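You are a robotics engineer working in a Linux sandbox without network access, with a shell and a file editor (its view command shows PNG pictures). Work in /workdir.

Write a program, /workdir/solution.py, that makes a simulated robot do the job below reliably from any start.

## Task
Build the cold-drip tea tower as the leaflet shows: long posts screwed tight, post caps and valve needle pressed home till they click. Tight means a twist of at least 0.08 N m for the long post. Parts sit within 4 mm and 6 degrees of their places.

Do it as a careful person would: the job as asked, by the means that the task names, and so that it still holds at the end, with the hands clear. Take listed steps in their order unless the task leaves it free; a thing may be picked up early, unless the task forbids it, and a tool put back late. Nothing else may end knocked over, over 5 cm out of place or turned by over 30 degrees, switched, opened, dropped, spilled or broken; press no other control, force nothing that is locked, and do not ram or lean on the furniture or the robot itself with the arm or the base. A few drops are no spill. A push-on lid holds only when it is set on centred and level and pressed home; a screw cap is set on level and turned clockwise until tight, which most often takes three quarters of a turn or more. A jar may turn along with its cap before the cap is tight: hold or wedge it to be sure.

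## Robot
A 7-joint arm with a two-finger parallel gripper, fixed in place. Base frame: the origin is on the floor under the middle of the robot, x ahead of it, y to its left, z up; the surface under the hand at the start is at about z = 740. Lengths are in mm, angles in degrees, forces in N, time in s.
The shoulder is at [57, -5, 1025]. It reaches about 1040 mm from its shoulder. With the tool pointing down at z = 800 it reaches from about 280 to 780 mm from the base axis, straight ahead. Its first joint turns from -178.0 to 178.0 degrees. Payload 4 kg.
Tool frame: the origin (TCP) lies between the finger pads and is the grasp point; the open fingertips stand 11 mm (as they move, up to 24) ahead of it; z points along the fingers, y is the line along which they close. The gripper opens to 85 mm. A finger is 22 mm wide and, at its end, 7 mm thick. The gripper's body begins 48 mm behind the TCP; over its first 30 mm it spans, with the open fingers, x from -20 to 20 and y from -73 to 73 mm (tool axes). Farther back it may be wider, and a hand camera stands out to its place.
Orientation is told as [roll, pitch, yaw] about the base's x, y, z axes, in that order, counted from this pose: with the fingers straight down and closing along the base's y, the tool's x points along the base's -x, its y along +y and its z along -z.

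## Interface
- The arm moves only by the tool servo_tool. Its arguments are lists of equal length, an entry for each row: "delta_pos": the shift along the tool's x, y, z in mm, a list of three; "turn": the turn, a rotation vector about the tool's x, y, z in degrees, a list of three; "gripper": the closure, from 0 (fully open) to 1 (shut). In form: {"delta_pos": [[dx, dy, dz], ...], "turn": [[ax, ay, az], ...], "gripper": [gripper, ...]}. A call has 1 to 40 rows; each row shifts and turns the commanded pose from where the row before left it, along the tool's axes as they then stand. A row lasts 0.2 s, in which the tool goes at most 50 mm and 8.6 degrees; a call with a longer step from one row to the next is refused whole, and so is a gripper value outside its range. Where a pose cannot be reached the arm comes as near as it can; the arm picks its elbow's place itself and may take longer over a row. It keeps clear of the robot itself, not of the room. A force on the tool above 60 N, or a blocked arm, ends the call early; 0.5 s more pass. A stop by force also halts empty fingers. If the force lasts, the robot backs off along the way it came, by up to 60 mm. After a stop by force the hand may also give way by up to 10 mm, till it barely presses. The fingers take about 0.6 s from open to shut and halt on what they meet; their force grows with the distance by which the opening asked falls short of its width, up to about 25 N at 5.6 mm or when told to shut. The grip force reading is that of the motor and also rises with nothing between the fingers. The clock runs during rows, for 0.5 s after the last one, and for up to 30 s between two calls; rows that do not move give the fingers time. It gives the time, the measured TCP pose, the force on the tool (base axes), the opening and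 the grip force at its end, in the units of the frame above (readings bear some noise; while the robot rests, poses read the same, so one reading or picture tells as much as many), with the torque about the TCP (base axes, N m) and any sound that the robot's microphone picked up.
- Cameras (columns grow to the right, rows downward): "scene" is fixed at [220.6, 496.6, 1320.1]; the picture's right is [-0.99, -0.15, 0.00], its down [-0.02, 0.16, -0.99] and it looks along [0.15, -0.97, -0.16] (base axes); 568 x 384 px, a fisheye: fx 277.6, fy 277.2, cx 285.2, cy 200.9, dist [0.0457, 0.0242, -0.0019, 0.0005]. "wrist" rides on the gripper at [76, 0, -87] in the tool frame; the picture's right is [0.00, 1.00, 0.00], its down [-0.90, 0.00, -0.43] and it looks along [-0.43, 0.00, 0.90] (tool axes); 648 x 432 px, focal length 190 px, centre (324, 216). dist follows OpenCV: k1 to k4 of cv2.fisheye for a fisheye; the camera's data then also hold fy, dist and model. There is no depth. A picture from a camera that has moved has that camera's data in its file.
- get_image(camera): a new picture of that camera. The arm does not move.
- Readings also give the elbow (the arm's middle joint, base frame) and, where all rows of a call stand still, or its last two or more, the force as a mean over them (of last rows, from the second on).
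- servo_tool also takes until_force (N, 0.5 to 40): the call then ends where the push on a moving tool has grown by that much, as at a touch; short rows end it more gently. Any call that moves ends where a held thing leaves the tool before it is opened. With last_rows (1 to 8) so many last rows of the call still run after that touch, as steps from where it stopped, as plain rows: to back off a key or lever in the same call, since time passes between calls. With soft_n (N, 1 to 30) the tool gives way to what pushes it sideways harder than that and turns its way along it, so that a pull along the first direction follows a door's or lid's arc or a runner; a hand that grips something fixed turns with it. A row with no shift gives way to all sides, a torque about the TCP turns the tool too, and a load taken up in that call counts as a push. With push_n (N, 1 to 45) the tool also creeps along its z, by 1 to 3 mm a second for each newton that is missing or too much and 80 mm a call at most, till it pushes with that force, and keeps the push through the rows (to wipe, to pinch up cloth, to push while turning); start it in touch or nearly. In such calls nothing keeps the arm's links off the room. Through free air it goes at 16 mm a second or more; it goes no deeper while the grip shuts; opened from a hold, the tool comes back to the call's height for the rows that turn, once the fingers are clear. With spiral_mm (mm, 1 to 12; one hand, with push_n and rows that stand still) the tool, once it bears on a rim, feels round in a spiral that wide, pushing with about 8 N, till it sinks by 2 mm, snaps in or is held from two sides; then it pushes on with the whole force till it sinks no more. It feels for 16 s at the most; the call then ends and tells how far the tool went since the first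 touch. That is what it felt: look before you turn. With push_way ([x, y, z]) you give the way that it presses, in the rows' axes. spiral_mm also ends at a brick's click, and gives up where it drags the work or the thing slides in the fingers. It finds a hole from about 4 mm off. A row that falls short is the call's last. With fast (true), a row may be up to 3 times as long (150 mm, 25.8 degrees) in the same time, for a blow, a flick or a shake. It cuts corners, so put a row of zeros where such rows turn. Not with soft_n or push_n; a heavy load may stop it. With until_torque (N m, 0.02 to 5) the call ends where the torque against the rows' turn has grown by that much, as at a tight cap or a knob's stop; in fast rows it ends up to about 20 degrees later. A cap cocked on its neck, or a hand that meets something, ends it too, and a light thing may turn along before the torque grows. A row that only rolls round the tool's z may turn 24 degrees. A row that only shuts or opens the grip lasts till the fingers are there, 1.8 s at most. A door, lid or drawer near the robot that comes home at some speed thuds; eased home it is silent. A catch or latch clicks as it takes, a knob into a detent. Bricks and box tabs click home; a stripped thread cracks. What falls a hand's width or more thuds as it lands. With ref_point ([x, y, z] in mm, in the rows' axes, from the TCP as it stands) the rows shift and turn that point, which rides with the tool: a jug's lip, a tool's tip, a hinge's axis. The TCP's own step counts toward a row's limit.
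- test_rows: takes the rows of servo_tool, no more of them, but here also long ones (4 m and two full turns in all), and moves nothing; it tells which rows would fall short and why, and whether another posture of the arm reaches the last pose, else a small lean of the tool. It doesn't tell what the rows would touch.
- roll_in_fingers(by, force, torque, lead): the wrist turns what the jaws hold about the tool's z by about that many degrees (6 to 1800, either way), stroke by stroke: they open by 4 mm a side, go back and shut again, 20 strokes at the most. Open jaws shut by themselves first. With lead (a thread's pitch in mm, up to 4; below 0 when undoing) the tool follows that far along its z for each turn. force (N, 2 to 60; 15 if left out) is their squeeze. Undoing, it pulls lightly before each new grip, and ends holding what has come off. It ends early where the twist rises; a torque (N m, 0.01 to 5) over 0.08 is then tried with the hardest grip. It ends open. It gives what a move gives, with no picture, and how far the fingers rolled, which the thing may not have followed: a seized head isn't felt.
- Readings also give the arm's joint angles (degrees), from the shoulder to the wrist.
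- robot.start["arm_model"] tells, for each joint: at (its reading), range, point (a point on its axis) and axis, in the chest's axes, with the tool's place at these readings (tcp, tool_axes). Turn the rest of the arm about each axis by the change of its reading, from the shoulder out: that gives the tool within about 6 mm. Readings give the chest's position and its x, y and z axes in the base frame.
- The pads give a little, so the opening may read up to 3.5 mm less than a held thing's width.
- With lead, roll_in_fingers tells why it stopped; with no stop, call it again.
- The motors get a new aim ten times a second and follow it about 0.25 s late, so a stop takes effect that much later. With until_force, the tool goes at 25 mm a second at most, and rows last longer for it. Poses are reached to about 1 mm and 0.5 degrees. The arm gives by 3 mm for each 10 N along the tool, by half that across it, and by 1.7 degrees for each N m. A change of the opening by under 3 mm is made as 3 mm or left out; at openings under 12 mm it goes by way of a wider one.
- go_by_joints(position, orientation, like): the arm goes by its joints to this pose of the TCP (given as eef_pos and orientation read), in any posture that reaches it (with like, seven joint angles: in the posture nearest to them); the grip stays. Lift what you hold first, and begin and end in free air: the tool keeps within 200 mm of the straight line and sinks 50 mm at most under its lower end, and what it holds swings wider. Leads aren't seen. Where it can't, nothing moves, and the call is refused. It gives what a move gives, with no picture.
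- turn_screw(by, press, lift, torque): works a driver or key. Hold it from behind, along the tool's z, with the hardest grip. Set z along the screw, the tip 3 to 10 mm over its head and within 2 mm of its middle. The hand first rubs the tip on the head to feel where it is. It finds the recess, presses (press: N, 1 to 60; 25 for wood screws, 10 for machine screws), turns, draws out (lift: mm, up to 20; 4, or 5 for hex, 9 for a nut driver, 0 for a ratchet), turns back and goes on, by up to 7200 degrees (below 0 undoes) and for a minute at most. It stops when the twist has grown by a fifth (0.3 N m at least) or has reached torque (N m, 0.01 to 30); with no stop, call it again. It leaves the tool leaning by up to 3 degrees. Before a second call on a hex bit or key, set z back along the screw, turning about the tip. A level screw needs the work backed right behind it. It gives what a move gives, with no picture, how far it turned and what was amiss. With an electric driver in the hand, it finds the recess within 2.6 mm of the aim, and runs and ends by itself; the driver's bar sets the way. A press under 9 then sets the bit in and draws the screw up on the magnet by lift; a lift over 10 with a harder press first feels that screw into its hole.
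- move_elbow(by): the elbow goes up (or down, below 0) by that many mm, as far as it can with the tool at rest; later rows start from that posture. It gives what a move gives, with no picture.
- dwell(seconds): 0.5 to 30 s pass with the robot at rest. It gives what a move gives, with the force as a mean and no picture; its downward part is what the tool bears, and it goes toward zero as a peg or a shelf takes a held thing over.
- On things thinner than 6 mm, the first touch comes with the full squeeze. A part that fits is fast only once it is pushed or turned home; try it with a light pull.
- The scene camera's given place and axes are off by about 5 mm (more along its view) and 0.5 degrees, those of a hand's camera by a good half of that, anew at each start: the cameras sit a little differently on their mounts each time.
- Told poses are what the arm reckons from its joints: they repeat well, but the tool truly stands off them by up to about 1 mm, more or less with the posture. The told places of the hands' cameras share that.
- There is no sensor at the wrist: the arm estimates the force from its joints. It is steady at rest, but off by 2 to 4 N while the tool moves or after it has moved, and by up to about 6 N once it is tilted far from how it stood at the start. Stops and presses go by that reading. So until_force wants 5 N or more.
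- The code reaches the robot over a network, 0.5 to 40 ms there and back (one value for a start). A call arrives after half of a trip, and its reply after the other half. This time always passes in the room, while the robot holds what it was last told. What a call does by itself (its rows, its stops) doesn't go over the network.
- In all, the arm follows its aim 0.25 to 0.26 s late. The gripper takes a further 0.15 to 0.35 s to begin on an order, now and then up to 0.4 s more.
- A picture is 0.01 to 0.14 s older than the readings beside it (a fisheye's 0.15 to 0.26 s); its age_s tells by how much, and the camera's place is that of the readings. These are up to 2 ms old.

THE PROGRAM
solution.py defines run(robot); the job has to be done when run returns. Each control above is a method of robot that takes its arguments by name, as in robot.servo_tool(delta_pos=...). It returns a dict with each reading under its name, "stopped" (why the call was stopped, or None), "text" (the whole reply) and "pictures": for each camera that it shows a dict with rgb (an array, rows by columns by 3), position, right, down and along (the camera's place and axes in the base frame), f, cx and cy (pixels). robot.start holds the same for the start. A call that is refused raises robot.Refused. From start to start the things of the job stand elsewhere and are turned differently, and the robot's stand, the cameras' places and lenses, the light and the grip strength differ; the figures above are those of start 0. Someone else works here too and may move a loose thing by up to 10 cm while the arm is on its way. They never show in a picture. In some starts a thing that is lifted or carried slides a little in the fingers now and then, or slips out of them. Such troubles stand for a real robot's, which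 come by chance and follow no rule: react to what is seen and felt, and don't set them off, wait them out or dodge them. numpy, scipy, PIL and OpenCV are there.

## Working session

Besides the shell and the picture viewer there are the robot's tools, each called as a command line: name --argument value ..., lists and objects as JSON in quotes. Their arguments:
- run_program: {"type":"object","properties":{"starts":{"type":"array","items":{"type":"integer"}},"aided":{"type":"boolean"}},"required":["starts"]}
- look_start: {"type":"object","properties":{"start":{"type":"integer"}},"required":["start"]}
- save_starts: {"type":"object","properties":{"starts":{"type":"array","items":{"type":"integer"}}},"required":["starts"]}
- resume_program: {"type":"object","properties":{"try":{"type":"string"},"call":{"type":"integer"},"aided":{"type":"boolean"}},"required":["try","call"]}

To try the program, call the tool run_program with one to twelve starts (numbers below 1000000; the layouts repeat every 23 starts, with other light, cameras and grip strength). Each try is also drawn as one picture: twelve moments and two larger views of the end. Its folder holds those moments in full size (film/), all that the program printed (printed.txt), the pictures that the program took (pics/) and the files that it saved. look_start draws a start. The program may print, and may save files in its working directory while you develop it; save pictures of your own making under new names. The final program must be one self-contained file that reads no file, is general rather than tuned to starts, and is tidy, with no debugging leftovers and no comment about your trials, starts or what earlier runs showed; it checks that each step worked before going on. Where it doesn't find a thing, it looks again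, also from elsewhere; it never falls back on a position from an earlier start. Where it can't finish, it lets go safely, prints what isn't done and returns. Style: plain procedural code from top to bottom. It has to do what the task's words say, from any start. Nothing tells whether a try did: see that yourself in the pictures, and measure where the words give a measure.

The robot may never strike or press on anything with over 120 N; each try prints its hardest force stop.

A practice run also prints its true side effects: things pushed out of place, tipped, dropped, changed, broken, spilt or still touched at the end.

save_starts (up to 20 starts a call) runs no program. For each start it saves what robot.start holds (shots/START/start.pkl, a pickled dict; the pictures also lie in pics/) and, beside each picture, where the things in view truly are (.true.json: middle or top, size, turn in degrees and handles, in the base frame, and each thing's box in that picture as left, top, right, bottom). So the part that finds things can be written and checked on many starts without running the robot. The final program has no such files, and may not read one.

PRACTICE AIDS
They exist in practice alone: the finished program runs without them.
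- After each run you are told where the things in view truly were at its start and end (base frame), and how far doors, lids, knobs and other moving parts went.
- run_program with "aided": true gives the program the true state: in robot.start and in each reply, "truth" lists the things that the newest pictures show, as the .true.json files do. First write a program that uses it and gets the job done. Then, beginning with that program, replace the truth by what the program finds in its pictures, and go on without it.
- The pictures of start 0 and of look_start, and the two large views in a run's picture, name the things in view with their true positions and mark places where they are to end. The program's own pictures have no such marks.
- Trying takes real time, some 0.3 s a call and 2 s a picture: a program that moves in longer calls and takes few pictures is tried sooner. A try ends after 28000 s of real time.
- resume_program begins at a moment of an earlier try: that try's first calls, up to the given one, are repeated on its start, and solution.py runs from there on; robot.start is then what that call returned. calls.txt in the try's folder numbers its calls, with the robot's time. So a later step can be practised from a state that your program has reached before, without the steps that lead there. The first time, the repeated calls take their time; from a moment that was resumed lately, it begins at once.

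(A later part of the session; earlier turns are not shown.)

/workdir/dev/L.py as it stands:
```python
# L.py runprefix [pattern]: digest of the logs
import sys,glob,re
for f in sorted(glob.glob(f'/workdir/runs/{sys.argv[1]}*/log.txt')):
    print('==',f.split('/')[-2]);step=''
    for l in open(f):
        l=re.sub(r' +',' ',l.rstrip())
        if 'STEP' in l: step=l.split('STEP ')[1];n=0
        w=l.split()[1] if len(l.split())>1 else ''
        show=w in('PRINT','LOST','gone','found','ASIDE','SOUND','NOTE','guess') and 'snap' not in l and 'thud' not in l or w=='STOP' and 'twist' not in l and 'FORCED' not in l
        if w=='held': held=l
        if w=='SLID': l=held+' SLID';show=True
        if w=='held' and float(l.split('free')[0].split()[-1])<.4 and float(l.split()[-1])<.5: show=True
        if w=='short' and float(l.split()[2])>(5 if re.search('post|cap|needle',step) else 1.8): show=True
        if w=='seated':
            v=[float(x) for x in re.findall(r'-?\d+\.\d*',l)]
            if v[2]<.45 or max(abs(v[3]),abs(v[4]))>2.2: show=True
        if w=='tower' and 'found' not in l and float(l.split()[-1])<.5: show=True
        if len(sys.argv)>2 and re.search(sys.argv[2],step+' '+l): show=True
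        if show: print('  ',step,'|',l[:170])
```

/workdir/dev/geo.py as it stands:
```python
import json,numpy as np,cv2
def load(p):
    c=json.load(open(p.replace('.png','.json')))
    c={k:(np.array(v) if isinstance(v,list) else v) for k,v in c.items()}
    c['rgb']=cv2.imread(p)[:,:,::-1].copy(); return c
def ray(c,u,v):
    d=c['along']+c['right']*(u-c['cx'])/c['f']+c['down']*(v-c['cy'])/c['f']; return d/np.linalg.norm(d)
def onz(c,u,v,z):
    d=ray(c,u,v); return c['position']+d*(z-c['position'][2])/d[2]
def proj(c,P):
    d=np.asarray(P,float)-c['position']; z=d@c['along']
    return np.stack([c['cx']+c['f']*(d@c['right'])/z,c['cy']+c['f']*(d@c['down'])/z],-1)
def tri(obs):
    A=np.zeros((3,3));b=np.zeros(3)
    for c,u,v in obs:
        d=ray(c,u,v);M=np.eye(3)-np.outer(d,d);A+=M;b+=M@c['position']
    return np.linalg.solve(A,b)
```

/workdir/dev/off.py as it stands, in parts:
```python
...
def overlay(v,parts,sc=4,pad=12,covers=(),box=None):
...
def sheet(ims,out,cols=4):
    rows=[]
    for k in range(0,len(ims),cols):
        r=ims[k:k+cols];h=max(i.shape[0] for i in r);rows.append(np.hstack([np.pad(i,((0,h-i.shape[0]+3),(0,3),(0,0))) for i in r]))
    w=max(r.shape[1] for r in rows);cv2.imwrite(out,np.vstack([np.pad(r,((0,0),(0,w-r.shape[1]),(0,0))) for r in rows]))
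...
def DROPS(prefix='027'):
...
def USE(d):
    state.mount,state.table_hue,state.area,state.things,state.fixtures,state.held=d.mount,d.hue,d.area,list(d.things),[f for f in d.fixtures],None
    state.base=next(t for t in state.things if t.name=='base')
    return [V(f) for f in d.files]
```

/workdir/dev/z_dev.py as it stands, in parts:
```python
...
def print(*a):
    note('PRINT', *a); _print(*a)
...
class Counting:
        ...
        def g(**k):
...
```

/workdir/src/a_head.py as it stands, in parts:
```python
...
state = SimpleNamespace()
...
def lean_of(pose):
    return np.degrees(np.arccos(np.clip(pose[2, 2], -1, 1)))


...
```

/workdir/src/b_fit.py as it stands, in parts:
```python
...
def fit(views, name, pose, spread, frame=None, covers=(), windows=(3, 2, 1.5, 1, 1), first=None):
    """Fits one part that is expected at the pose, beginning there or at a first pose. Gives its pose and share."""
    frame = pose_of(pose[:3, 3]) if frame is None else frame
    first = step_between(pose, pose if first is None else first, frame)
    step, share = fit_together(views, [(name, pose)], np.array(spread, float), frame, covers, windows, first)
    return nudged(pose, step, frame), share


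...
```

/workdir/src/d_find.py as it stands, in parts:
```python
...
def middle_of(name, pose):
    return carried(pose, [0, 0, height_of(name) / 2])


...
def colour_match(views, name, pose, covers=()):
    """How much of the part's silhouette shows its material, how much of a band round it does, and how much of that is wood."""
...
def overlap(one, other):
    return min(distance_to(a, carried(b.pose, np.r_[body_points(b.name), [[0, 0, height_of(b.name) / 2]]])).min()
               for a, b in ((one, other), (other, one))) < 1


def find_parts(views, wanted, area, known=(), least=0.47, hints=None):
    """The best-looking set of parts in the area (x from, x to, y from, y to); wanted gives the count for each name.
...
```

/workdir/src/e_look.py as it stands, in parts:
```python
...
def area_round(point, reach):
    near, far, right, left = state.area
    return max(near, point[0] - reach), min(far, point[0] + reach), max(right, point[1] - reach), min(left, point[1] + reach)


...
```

run_program --starts '[74,73,75,76]' --aided true

```text
start 74: the program ran to its end; ended at 1459 s after 660 calls; force stops 0; side effects: none; picture: runs/034_start74/film.png
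truly, at the start (base frame, mm): tower base middle [600.0, -22.0, 757.0], turned -88.0 degrees; short post middle [502.0, 360.0, 791.0], turned 85.0 degrees; short post middle [551.0, 356.0, 791.0], turned 85.0 degrees; short post middle [601.0, 351.0, 791.0], turned 85.0 degrees; shelf ring middle [503.0, 206.0, 747.0], turned 103.0 degrees; shelf ring middle [719.0, 208.0, 747.0], turned 161.0 degrees; glass carafe middle [841.0, -138.0, 779.0], turned 29.0 degrees; carafe funnel middle [604.0, -295.0, 748.0], turned -77.0 degrees; short leaf glass middle [563.0, -183.0, 776.0], turned -86.0 degrees; tall water glass middle [919.0, -256.0, 787.0], turned 125.0 degrees; stemmed leaf filter middle [435.0, -35.0, 777.0], turned 86.0 degrees; drip spreader middle [523.0, -295.0, 748.0], turned 83.0 degrees; ice grid middle [482.0, -422.0, 773.0], turned -69.0 degrees; wooden lid middle [423.0, -124.0, 748.0], turned -179.0 degrees; long post middle [506.0, 408.0, 827.0], turned 85.0 degrees; post cap middle [419.0, -192.0, 750.0], turned -122.0 degrees
truly, at the end (base frame, mm): tower base middle [600.0, -22.0, 757.0], turned -88.0 degrees; short post middle [566.0, 34.0, 959.0], turned 84.0 degrees; short post middle [569.0, -81.0, 959.0], turned 56.0 degrees; short post middle [666.0, -21.0, 959.0], turned 46.0 degrees; shelf ring middle [600.0, -22.0, 906.0], turned 152.0 degrees; shelf ring middle [600.0, -23.0, 987.0], turned -88.0 degrees; glass carafe middle [600.0, -22.0, 803.0], turned -109.0 degrees; short leaf glass middle [600.0, -23.0, 894.0], turned -34.0 degrees; tall water glass middle [919.0, -256.0, 787.0], turned 125.0 degrees; stemmed leaf filter middle [601.0, -23.0, 910.0], turned 124.0 degrees; drip spreader middle [600.0, -23.0, 932.0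], turned 103.0 degrees; ice grid middle [482.0, -422.0, 773.0], turned -69.0 degrees; wooden lid middle [423.0, -124.0, 748.0], turned -179.0 degrees; post cap middle [516.0, -99.0, 750.0], turned 167.0 degrees; long post middle [566.0, 34.0, 845.0], turned 73.0 degrees; post cap middle [569.0, -81.0, 1005.0], turned -103.0 degrees
Trouble: the long post slipped out of the fingers
Trouble: the funnel slipped out of the fingers
Trouble: the spreader slipped out of the fingers
Trouble: the short post slipped out of the fingers
Trouble: the cap slipped out of the fingers
Trouble: the cap is out of reach
Trouble: the cap is out of reach
Trouble: the cap is out of reach
Trouble: the cap is out of reach
Trouble: the cap is out of reach
Trouble: the cap is out of reach
Trouble: the cap is out of reach
Trouble: the cap is out of reach
Stopped: the cap is out of reach
Not done: cap, water glass, needle, ice grid, lid
END done 15 cpu 196 time 1458.5

start 73: the program ran to its end; ended at 1047 s after 459 calls; force stops 0; side effects: none; picture: runs/034_start73/film.png
truly, at the start (base frame, mm): tower base middle [488.0, 11.0, 757.0], turned 103.0 degrees; short post middle [497.0, 390.0, 791.0], turned 97.0 degrees; short post middle [547.0, 396.0, 791.0], turned 97.0 degrees; short post middle [597.0, 402.0, 791.0], turned 97.0 degrees; shelf ring middle [399.0, 242.0, 747.0], turned 110.0 degrees; shelf ring middle [601.0, 242.0, 747.0], turned 161.0 degrees; glass carafe middle [554.0, -180.0, 779.0], turned 95.0 degrees; carafe funnel middle [790.0, -275.0, 748.0], turned -2.0 degrees; short leaf glass middle [529.0, -297.0, 767.0], turned -114.0 degrees; tall water glass middle [558.0, -448.0, 787.0], turned -8.0 degrees; stemmed leaf filter middle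 [323.0, -375.0, 777.0], turned -108.0 degrees; drip spreader middle [447.0, -296.0, 748.0], turned -107.0 degrees; ice grid middle [464.0, -157.0, 773.0], turned -96.0 degrees; wooden lid middle [367.0, -174.0, 748.0], turned 125.0 degrees; long post middle [492.0, 438.0, 827.0], turned 97.0 degrees; post cap middle [317.0, 70.0, 750.0], turned -14.0 degrees
truly, at the end (base frame, mm): tower base middle [383.0, -41.0, 757.0], turned 111.0 degrees; short post middle [497.0, 390.0, 791.0], turned 97.0 degrees; short post middle [321.0, -64.0, 959.0], turned 92.0 degrees; short post middle [393.0, 25.0, 959.0], turned 75.0 degrees; shelf ring middle [383.0, -40.0, 906.0], turned 111.0 degrees; shelf ring middle [601.0, 242.0, 747.0], turned 161.0 degrees; glass carafe middle [384.0, -41.0, 803.0], turned 139.0 degrees; carafe funnel middle [383.0, -42.0, 843.0], turned -167.0 degrees; tall water glass middle [558.0, -448.0, 787.0], turned -8.0 degrees; drip spreader middle [382.0, -39.0, 932.0], turned -41.0 degrees; ice grid middle [474.0, -222.0, 773.0], turned -124.0 degrees; long post middle [321.0, -64.0, 845.0], turned 87.0 degrees; post cap middle [317.0, 70.0, 750.0], turned -14.0 degrees; long post middle [434.0, -82.0, 845.0], turned 57.0 degrees; post cap middle [305.0, 49.0, 750.0], turned 175.0 degrees; long post middle [393.0, 25.0, 845.0], turned 110.0 degrees
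Trouble: the spreader slipped out of the fingers
Trouble: the short post slipped out of the fingers
Trouble: not found: short post
Stopped: not found: short post
Not done: short post, short post, ring, cap, cap, cap, water glass, needle, ice grid, lid
END done 10 cpu 96 time 1046.7

start 75: the program ran to its end; ended at 1569 s after 742 calls; force stops 0; side effects: dt cap2 on the floor; picture: runs/034_start75/film.png
truly, at the start (base frame, mm): tower base middle [464.0, -70.0, 757.0], turned -90.0 degrees; short post middle [505.0, 315.0, 791.0], turned 94.0 degrees; short post middle [555.0, 319.0, 791.0], turned 94.0 degrees; short post middle [605.0, 322.0, 791.0], turned 94.0 degrees; shelf ring middle [350.0, 147.0, 747.0], turned 106.0 degrees; shelf ring middle [526.0, 189.0, 747.0], turned 177.0 degrees; glass carafe middle [612.0, -251.0, 779.0], turned 0.0 degrees; carafe funnel middle [303.0, -108.0, 748.0], turned -12.0 degrees; short leaf glass middle [736.0, -321.0, 776.0], turned 70.0 degrees; tall water glass middle [409.0, -590.0, 787.0], turned -141.0 degrees; stemmed leaf filter middle [331.0, -198.0, 777.0], turned -5.0 degrees; drip spreader middle [532.0, -570.0, 748.0], turned 46.0 degrees; ice grid middle [295.0, -327.0, 773.0], turned 141.0 degrees; wooden lid middle [322.0, -428.0, 748.0], turned -112.0 degrees; long post middle [502.0, 363.0, 827.0], turned 94.0 degrees; post cap middle [592.0, -141.0, 750.0], turned -4.0 degrees
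truly, at the end (base frame, mm): tower base middle [464.0, -70.0, 757.0], turned -91.0 degrees; short post middle [432.0, -13.0, 959.0], turned 63.0 degrees; short post middle [530.0, -70.0, 959.0], turned 49.0 degrees; shelf ring middle [464.0, -70.0, 987.0], turned 29.0 degrees; shelf ring middle [464.0, -70.0, 906.0], turned 149.0 degrees; glass carafe middle [464.0, -70.0, 803.0], turned -48.0 degrees; carafe funnel middle [463.0, -70.0, 843.0], turned 98.0 degrees; short leaf glass middle [465.0, -70.0, 894.0], turned 89.0 degrees; drip spreader middle [465.0, -70.0, 932.0], turned -62.0 degrees; ice grid middle [295.0, -327.0, 773.0], turned 141.0 degrees; wooden lid middle [322.0, -428.0, 748.0], turned -112.0 degrees; long post middle [432.0, -12.0, 845.0], turned 100.0 degrees; post cap middle [432.0, -13.0, 1005.0], turned 18.0 degrees; long post middle [530.0, -71.0, 845.0], turned 50.0 degrees; post cap middle [431.0, -127.0, 1005.0], turned -79.0 degrees; long post middle [431.0, -127.0, 845.0], turned 50.0 degrees
Trouble: the long post slipped out of the fingers
Trouble: the carafe slipped out of the fingers
Trouble: the spreader slipped out of the fingers
Trouble: the ring slipped out of the fingers
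Trouble: the cap slipped out of the fingers
Trouble: the cap slipped out of the fingers
Trouble: the cap slipped out of the fingers
Trouble: the arm fell short of its goal
Trouble: the cap is out of reach
Trouble: the cap is out of reach
Trouble: the cap is out of reach
Trouble: the cap is out of reach
Trouble: the cap is out of reach
Trouble: the cap is out of reach
Stopped: the cap is out of reach
Not done: cap, water glass, needle, ice grid, lid
END done 15 cpu 196 time 1569.0

start 76: the program ran to its end; ended at 2303 s after 1188 calls; force stops 0; side effects: none; picture: runs/034_start76/film.png
truly, at the start (base frame, mm): tower base middle [451.0, -78.0, 757.0], turned -91.0 degrees; short post middle [525.0, 294.0, 791.0], turned 97.0 degrees; short post middle [574.0, 300.0, 791.0], turned 97.0 degrees; short post middle [624.0, 305.0, 791.0], turned 97.0 degrees; shelf ring middle [349.0, 142.0, 747.0], turned 110.0 degrees; shelf ring middle [541.0, 142.0, 747.0], turned 160.0 degrees; glass carafe middle [659.0, -156.0, 779.0], turned 95.0 degrees; carafe funnel middle [441.0, -521.0, 748.0], turned 5.0 degrees; short leaf glass middle [676.0, -270.0, 776.0], turned -131.0 degrees; tall water glass middle [287.0, -198.0, 787.0], turned 67.0 degrees; stemmed leaf filter middle [385.0, -226.0, 777.0], turned -125.0 degrees; drip spreader middle [511.0, -248.0, 748.0], turned -57.0 degrees; ice grid middle [452.0, -438.0, 773.0], turned 167.0 degrees; wooden lid middle [303.0, -441.0, 748.0], turned 4.0 degrees; long post middle [519.0, 342.0, 827.0], turned 97.0 degrees; post cap middle [383.0, -297.0, 750.0], turned -41.0 degrees
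truly, at the end (base frame, mm): tower base middle [451.0, -78.0, 757.0], turned -91.0 degrees; short post middle [417.0, -135.0, 959.0], turned 125.0 degrees; shelf ring middle [451.0, -79.0, 987.0], turned 29.0 degrees; shelf ring middle [451.0, -79.0, 906.0], turned 149.0 degrees; glass carafe middle [450.0, -78.0, 803.0], turned 49.0 degrees; tall water glass middle [287.0, -198.0, 787.0], turned 67.0 degrees; ice grid middle [452.0, -438.0, 773.0], turned 167.0 degrees; wooden lid middle [303.0, -441.0, 748.0], turned 4.0 degrees; long post middle [417.0, -135.0, 845.0], turned 60.0 degrees; post cap middle [512.0, -102.0, 1005.0], turned -2.0 degrees; post cap middle [419.0, -20.0, 1005.0], turned -30.0 degrees; post cap middle [417.0, -135.0, 1005.0], turned -142.0 degrees; copper valve needle middle [475.0, 288.0, 805.0], turned 97.0 degrees; red tape gun middle [432.0, 547.0, 769.0], turned 5.0 degrees; post block middle [547.0, 321.0, 755.0], turned -83.0 degrees; carton leaflet middle [812.0, 680.0, 873.0], turned -90.0 degrees
Trouble: the leaf glass slipped out of the fingers
Trouble: the short post slipped out of the fingers
Trouble: the short post slipped out of the fingers
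Trouble: the short post slid in the fingers
Trouble: the short post slipped out of the fingers
Trouble: the short post slipped out of the fingers
Trouble: the cap slipped out of the fingers
Trouble: there is no room to look from
Trouble: there is no room to look from
Trouble: the cap is out of reach
Trouble: the cap is out of reach
Trouble: the cap is out of reach
Trouble: the cap is out of reach
Trouble: the cap is out of reach
Stopped: the cap is out of reach
Not done: cap, water glass, needle, ice grid, lid
END done 15 cpu 312 time 2302.6
```

```bash
cd /workdir; python dev/L.py 034 | grep -v "out of reach" | cut -c1-200 | awk '!s[substr($0,index($0,"]"))]++' | head -90; grep -l "FORCED" runs/*/log.txt | wc -l; grep -H "STOP.*left the tool" runs/*/log.txt runs/*/printed.txt 2>/dev/null | grep -v FORCED | cut -c1-130
```

```text
== 034_start73
   6 leaf glass | [214] held [ 0.18 -0.27 0.79 0.1 -0.27 -0. ] 0.39 free [ 0. -0.31 2.91 0.1 0.46 -0. ] 0.45
   6 leaf glass | [220] short 2.05 [ 0.51 -0.69] [1.0, 0.6, -1.6] [-0.21, 0.0, -0.08]
   6 leaf glass | [223] held [-0.08 -0.01 1.05 0.07 0.78 -0. ] 0.41 free [-0.18 -0.03 2.08 0.1 0.63 -0. ] 0.47 SLID
   8 spreader | [270] PRINT Trouble: the spreader slipped out of the fingers
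   8 spreader | [286] guess spreader [ 474. -281. 749.] 0 0.95
   8 spreader | [286] found again [('spreader', array([ 474., -281., 749.]), 0, -150, 0.9)]
   10 short post | [343] PRINT Trouble: the short post slipped out of the fingers
   10 short post | [401] guess short post [428. 59. 938.] 52 0.15
   10 short post | [417] guess short post [398. 26. 953.] 166 0.46
   10 short post | [458] PRINT Trouble: not found: short post
   10 short post | [458] PRINT Stopped: not found: short post
   10 short post | [458] PRINT Not done: short post, short post, ring, cap, cap, cap, water glass, needle, ice grid, lid
   10 short post | [459] PRINT END done 10 cpu 96 time 1046.7
== 034_start74
   1 long post | [73] PRINT Trouble: the long post slipped out of the fingers
   1 long post | [89] guess long post [605. 398. 827.] 0 0.96
   1 long post | [89] found again [('long post', array([605., 398., 827.]), 0, 53, 0.95)]
   3 carafe | [147] held [ 0.53 0.16 -0.41 0.17 -0.35 -0. ] 0.33 free [-1.18 -0.29 -1.37 0.11 0.36 -0. ] 0.33
   4 funnel | [166] PRINT Trouble: the funnel slipped out of the fingers
   4 funnel | [182] guess funnel [ 601. -295. 748.] 0 0.81
   4 funnel | [182] found again [('funnel', array([ 601., -295., 748.]), 0, 105, 0.79)]
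   8 spreader | [284] STOP stopped in row 4: the held thing left the tool; the commanded pose is now the measured one
   8 spreader | [300] guess spreader [ 523. -296. 749.] 0 0.92
   8 spreader | [300] found again [('spreader', array([ 523., -296., 749.]), 0, 40, 0.93)]
   9 short post | [375] guess short post [501. 360. 792.] 0 0.82
   9 short post | [375] found again [('short post', array([501., 360., 791.]), 0, 91, 0.91)]
   14 cap | [505] PRINT Trouble: the cap slipped out of the fingers
   14 cap | [521] guess cap [516. -99. 750.] 0 0.5
   14 cap | [521] found again [('cap', array([ 516., -100., 750.]), 125, 157, 0.73)]
   15 cap | [563] guess cap [516. -99. 750.] 125 0.92
   15 cap | [563] found again [('cap', array([516., -99., 750.]), 125, 150, 0.86)]
   15 cap | [579] guess cap [516. -99. 750.] 125 0.91
   15 cap | [579] found again [('cap', array([516., -99., 750.]), 125, 151, 0.84)]
   15 cap | [595] guess cap [516. -99. 750.] 125 0.87
   15 cap | [595] found again [('cap', array([516., -99., 750.]), 125, 150, 0.85)]
   15 cap | [611] guess cap [516. -99. 750.] 125 0.86
   15 cap | [611] found again [('cap', array([516., -99., 750.]), 125, 151, 0.87)]
   15 cap | [627] guess cap [516. -99. 750.] 125 0.85
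   15 cap | [627] found again [('cap', array([516., -99., 750.]), 125, 150, 0.89)]
   15 cap | [643] guess cap [ 516. -100. 750.] 125 0.9
   15 cap | [659] guess cap [ 516. -100. 750.] 125 0.85
   15 cap | [659] found again [('cap', array([ 516., -100., 750.]), 125, 152, 0.84)]
   15 cap | [659] PRINT Not done: cap, water glass, needle, ice grid, lid
   15 cap | [660] PRINT END done 15 cpu 196 time 1458.5
== 034_start75
   0 long post | [66] guess long post [502. 363. 827.] 0 0.87
   0 long post | [66] found again [('long post', array([502., 362., 827.]), 0, -24, 0.88)]
   3 carafe | [147] PRINT Trouble: the carafe slipped out of the fingers
   3 carafe | [163] guess carafe [ 582. -203. 779.] 0 0.89
   3 carafe | [163] found again [('carafe', array([ 582., -202., 779.]), 0, -13, 0.86)]
   8 spreader | [303] guess spreader [ 548. -631. 749.] 0 0.96
   8 spreader | [303] found again [('spreader', array([ 548., -631., 749.]), 0, 152, 0.84)]
   12 ring | [405] PRINT Trouble: the ring slipped out of the fingers
   12 ring | [421] guess ring [351. 150. 748.] 0 0.92
   12 ring | [421] found again [('ring', array([351., 149., 748.]), 0, -80, 0.91)]
   13 cap | [472] guess cap [ 440. -374. 749.] 90 0.74
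   13 cap | [472] found again [('cap', array([ 440., -373., 750.]), 90, 64, 0.9)]
   14 cap | [524] guess cap [ 256. -111. 750.] 90 0.72
   14 cap | [524] found again [('cap', array([ 256., -111., 750.]), 90, -59, 0.86)]
   14 cap | [544] held [ 0.07 -0.1 0.1 0. 0.01 -0. ] 0.79 free [-0.23 -0.17 0.59 0. 0.21 0. ] 0.87 SLID
   15 cap | [590] guess cap [ 216. -143. 750.] 0 0.15
   15 cap | [598] guess cap [214. 114. 750.] 0 0.15
   15 cap | [606] guess cap [214. -74. 750.] 0 0.14
   15 cap | [607] PRINT Trouble: the arm fell short of its goal
   15 cap | [624] guess cap [215. 23. 750.] 0 0.14
   15 cap | [659] guess cap [579. 510. 794.] 77 0.5
   15 cap | [659] found again [('cap', array([579., 511., 793.]), 127, 39, 0.69)]
   15 cap | [675] guess cap [587. 530. 750.] 0 0.41
   15 cap | [675] found again [('cap', array([579., 510., 794.]), 132, 35, 0.59)]
   15 cap | [692] guess cap [587. 530. 750.] 0 0.25
   15 cap | [692] found again [('cap', array([579., 510., 794.]), 124, 34, 0.6)]
   15 cap | [708] guess cap [588. 530. 750.] 0 0.28
   15 cap | [708] found again [('cap', array([579., 511., 794.]), 121, 42, 0.65)]
   15 cap | [725] guess cap [587. 530. 750.] 0 0.34
   15 cap | [725] found again [('cap', array([575., 507., 797.]), 60, -154, 0.6)]
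   15 cap | [741] guess cap [587. 529. 750.] 0 0.13
   15 cap | [741] found again [('cap', array([579., 511., 793.]), 55, 61, 0.57)]
   15 cap | [742] PRINT END done 15 cpu 196 time 1569.0
== 034_start76
   6 leaf glass | [189] PRINT Trouble: the leaf glass slipped out of the fingers
   6 leaf glass | [205] guess leaf glass [ 638. -301. 768.] 84 0.69
   6 leaf glass | [205] found again [('leaf glass', array([ 638., -301., 768.]), 84, -140, 0.84)]
   6 leaf glass | [227] held [-0.77 -0.27 1.15 0.05 -0.33 -0. ] 0.51 free [-1.82 -0.31 3.07 0.13 0.05 -0. ] 0.61 SLID
   6 leaf glass | [231] short 44.87 [0.48 0.28] [-1.9, 0.1, 1.6] [-0.07, -0.4, -0.25]
   6 leaf glass | [238] short 44.73 [-0.81 -0.08] [-0.3, -0.7, 0.8] [0.01, -0.2, -0.13]
   6 leaf glass | [245] short 44.94 [-0.02 0.69] [-2.0, -1.3, 0.6] [0.08, -0.31, -0.18]
   9 short post | [331] guess short post [507. 130. 785.] 0 0.86
   9 short post | [339] guess short post [625. 339. 792.] 0 0.15
   9 short post | [373] guess short post [507. 130. 786.] 0 0.77
4
runs/021_start27/log.txt:[120]     STOP stopped in row 4: the held thing left the tool; the commanded pose is now the measured one
runs/023_start46/log.txt:[116]     STOP stopped in row 4: the held thing left the tool; the commanded pose is now the measured one
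runs/024_start46/log.txt:[289]     STOP stopped in row 14: the held thing left the tool; the commanded pose is now the measured on
runs/024_start48/log.txt:[179]     STOP stopped in row 4: the held thing left the tool; the commanded pose is now the measured one
runs/024_start48/log.txt:[197]     STOP stopped in row 5: the held thing left the tool; the commanded pose is now the measured one
runs/026_start60/log.txt:[755]     STOP stopped in row 6: the held thing left the tool; the commanded pose is now the measured one
runs/033_start74/log.txt:[63]     STOP stopped in row 14: the held thing left the tool; the commanded pose is now the measured one
runs/034_start74/log.txt:[284]     STOP stopped in row 4: the held thing left the tool; the commanded pose is now the measured one
runs/034_start76/log.txt:[496]     STOP stopped in row 5: the held thing left the tool; the commanded pose is now the measured one
runs/034_start76/log.txt:[735]     STOP stopped in row 4: the held thing left the tool; the commanded pose is now the measured one
```

```bash
cd /workdir && python dev/L.py 034_start76 | grep -v "out of reach" | cut -c1-200 | sed -n 10,200p | awk '!s[substr($0,index($0,"]"))]++' | head -50; for d in runs/0{15,16,17,18,19,20,21,22,23,24,25,26,28,29,30,31,32,33}_*; do f=$d/log.txt; [ -f $f ] || f=$d/printed.txt; grep -q FORCED $f || grep -H "slipped\|LOST" $f | cut -c1-150; done | head -40; ls -d runs/0{15,16,17,18,19,20,21,22,23,24,25,26,28,29,30,31,32,33}_* | wc -l
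```

```text
   9 short post | [331] guess short post [507. 130. 785.] 0 0.86
   9 short post | [339] guess short post [625. 339. 792.] 0 0.15
   9 short post | [373] guess short post [507. 130. 786.] 0 0.77
   9 short post | [405] guess short post [507. 130. 785.] 0 0.8
   9 short post | [413] guess short post [584. 324. 791.] 0 0.24
   9 short post | [421] guess short post [558. 295. 792.] 0 0.19
   9 short post | [437] guess short post [579. 283. 791.] 0 0.13
   9 short post | [470] guess short post [507. 130. 786.] 0 0.66
   9 short post | [486] guess short post [497. 241. 853.] 147 0.15
   9 short post | [486] found again [('short post', array([507., 130., 785.]), 0, 108, 0.8)]
   9 short post | [496] STOP stopped in row 5: the held thing left the tool; the commanded pose is now the measured one
   9 short post | [496] PRINT Trouble: the short post slipped out of the fingers
   9 short post | [538] guess short post [507. 130. 786.] 0 0.76
   9 short post | [571] guess short post [507. 130. 786.] 0 0.84
   9 short post | [580] guess short post [580. 324. 791.] 0 0.26
   9 short post | [588] guess short post [581. 339. 792.] 0 0.13
   9 short post | [628] guess short post [507. 130. 786.] 0 0.9
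   9 short post | [644] guess short post [503. 229. 857.] 13 0.16
   9 short post | [644] found again [('short post', array([507., 130., 785.]), 0, 140, 0.83)]
   10 short post | [676] PRINT Trouble: the short post slid in the fingers
   10 short post | [677] held [-0.25 -0.16 -0.11 0.09 -0.14 0. ] 0.52 free [-0.03 -0.18 -2.3 0.11 0.16 -0. ] 0.67 SLID
   10 short post | [684] short 29.92 [-0.29 0.5 ] [0.4, 1.3, 0.0] [-0.34, 0.0, 0.07]
   10 short post | [703] guess short post [605. 327. 778.] 89 0.64
   10 short post | [703] found again [('short post', array([605., 327., 778.]), 89, 41, 0.61)]
   11 short post | [726] ASIDE short post [570.74 297.78 777.44 43.46 37.34] [576. 69.61 747.94 -12.59 55.89] 90.0
   11 short post | [735] STOP stopped in row 4: the held thing left the tool; the commanded pose is now the measured one
   11 short post | [751] guess short post [607. 323. 778.] 87 0.3
   11 short post | [785] guess short post [607. 323. 778.] 91 0.66
   11 short post | [817] guess short post [581. 306. 785.] 158 0.38
   11 short post | [833] guess short post [597. 317. 781.] 139 0.4
   11 short post | [841] guess short post [576. 319. 796.] 145 0.25
   11 short post | [841] found again [('short post', array([607., 324., 778.]), 90, 42, 0.69)]
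   11 short post | [841] ASIDE short post [573.36 293.25 777.69 42.45 38.48] [576. 69.61 747.94 -12.59 55.89] 90.0
   11 short post | [851] held [-0.16 -0.15 0.01 -0. 0.04 -0. ] 0.73 free [-0.2 -0.16 1.09 0. 2.07 -0. ] 0.84 SLID
   11 short post | [868] guess short post [600. 163. 748.] 90 0.83
   11 short post | [868] found again [('short post', array([600., 164., 748.]), 90, 77, 0.82)]
   15 cap | [989] PRINT Trouble: the cap slipped out of the fingers
   15 cap | [1031] guess cap [579. 510. 791.] 131 0.55
   15 cap | [1031] PRINT Trouble: there is no room to look from
   15 cap | [1073] guess cap [579. 509. 792.] 131 0.56
   15 cap | [1115] guess cap [579. 512. 789.] 126 0.49
   15 cap | [1115] found again [('cap', array([580., 509., 791.]), 129, 33, 0.63)]
   15 cap | [1131] guess cap [583. 529. 750.] 0 0.22
   15 cap | [1131] found again [('cap', array([577., 510., 795.]), 47, 105, 0.56)]
   15 cap | [1147] guess cap [560. 526. 750.] 0 0.21
   15 cap | [1147] found again [('cap', array([578., 510., 795.]), 49, 106, 0.52)]
   15 cap | [1163] guess cap [577. 507. 750.] 0 0.2
   15 cap | [1171] guess cap [579. 528. 750.] 0 0.13
   15 cap | [1171] found again [('cap', array([579., 509., 794.]), 123, 42, 0.61)]
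   15 cap | [1187] guess cap [581. 529. 750.] 0 0.4
runs/023_start46/log.txt:[116] PRINT trouble: the carafe slipped out of the fingers
runs/024_start46/log.txt:[289] PRINT trouble: the short post slipped out of the fingers
runs/024_start46/log.txt:[289] LOST short post [597.48  82.39 943.7   -0.02   0.1 ]
runs/024_start48/log.txt:[179] PRINT trouble: the leaf glass slipped out of the fingers
runs/024_start48/log.txt:[179] LOST leaf glass [ 698.47 -159.84  801.6    -0.24    0.27]
runs/024_start48/log.txt:[197] PRINT trouble: the leaf glass slipped out of the fingers
runs/024_start48/log.txt:[197] LOST leaf glass [ 697.31 -165.55  857.54  -23.3   -51.9 ]
runs/026_start60/log.txt:[755] PRINT trouble: the lid slipped out of the fingers
runs/026_start60/log.txt:[755] LOST lid [341.67 -50.6  850.7    0.14   0.04]
runs/033_start74/log.txt:[50] PRINT Trouble: the long post slipped out of the fingers
48
```

```bash
cd /workdir && cat > dev/q.py <<'E'
exec(open('/workdir/dev/off.py').read())
D=DROPS('034_start76');ims=[]
for d in D:
    if d.call in (331,373,538,628,751,785):
        views=USE(d);g=d.guess
        m=middle_of(g.name,g.pose)
        r=find_parts(views,{g.name:1},area_round(m,110),state.things,0.42,[g.pose])
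        o=sorted(state.options,key=lambda o:-o.likeness)[:2]
        print(d.call,m,g.likeness,len(r),[(middle_of(x.name,x.pose).round(),round(lean_of(x.pose)),round(x.likeness,2),[t.name for t in state.things if overlap(x,t)]) for x in o])
        p,sh=fit(views,g.name,g.pose,[2,2,0,0,0,0]);print('   ',sh,colour_match(views,g.name,p))
        if d.call in(331,751): ims+=[overlay(v,[(g.name,p)],sc=300,pad=30) for v in views]
sheet(ims,'v/a.png')
E
python dev/q.py
```

```text
331 [507.45 130.15 785.5 ] 0.859528908612894 0 [(array([507., 130., 785.]), 0, np.float64(0.1), []), (array([507., 130., 785.]), 0, np.float64(0.09), [])]
    0.30902462692001176 [0.36 0.   0.02]
373 [507.25 129.92 785.5 ] 0.7654447542540638 0 [(array([507., 129., 786.]), 0, np.float64(0.09), []), (array([507., 129., 786.]), 0, np.float64(0.09), [])]
    0.30233445487587374 [0.36 0.   0.02]
538 [507.09 130.13 785.5 ] 0.7620516337476968 0 [(array([507., 130., 786.]), 0, np.float64(0.09), []), (array([505., 128., 799.]), 3, np.float64(0.06), [])]
    0.3006141265242587 [0.36 0.   0.02]
628 [507.1  130.23 785.5 ] 0.8988945982993799 0 [(array([505., 131., 785.]), 0, np.float64(0.09), []), (array([505., 131., 785.]), 0, np.float64(0.08), [])]
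    0.27754990225334986 [0.36 0.   0.03]
751 [607.21 323.49 778.48] 0.29709903313039077 1 [(array([607., 324., 778.]), 90, np.float64(0.55), []), (array([607., 324., 778.]), 90, np.float64(0.55), [])]
    0.4850326883168624 [0.64 0.   0.68]
785 [606.95 323.24 777.74] 0.6577680343500656 1 [(array([608., 324., 777.]), 91, np.float64(0.54), []), (array([608., 324., 777.]), 91, np.float64(0.53), [])]
    0.5379176871034411 [0.65 0.01 0.65]
```

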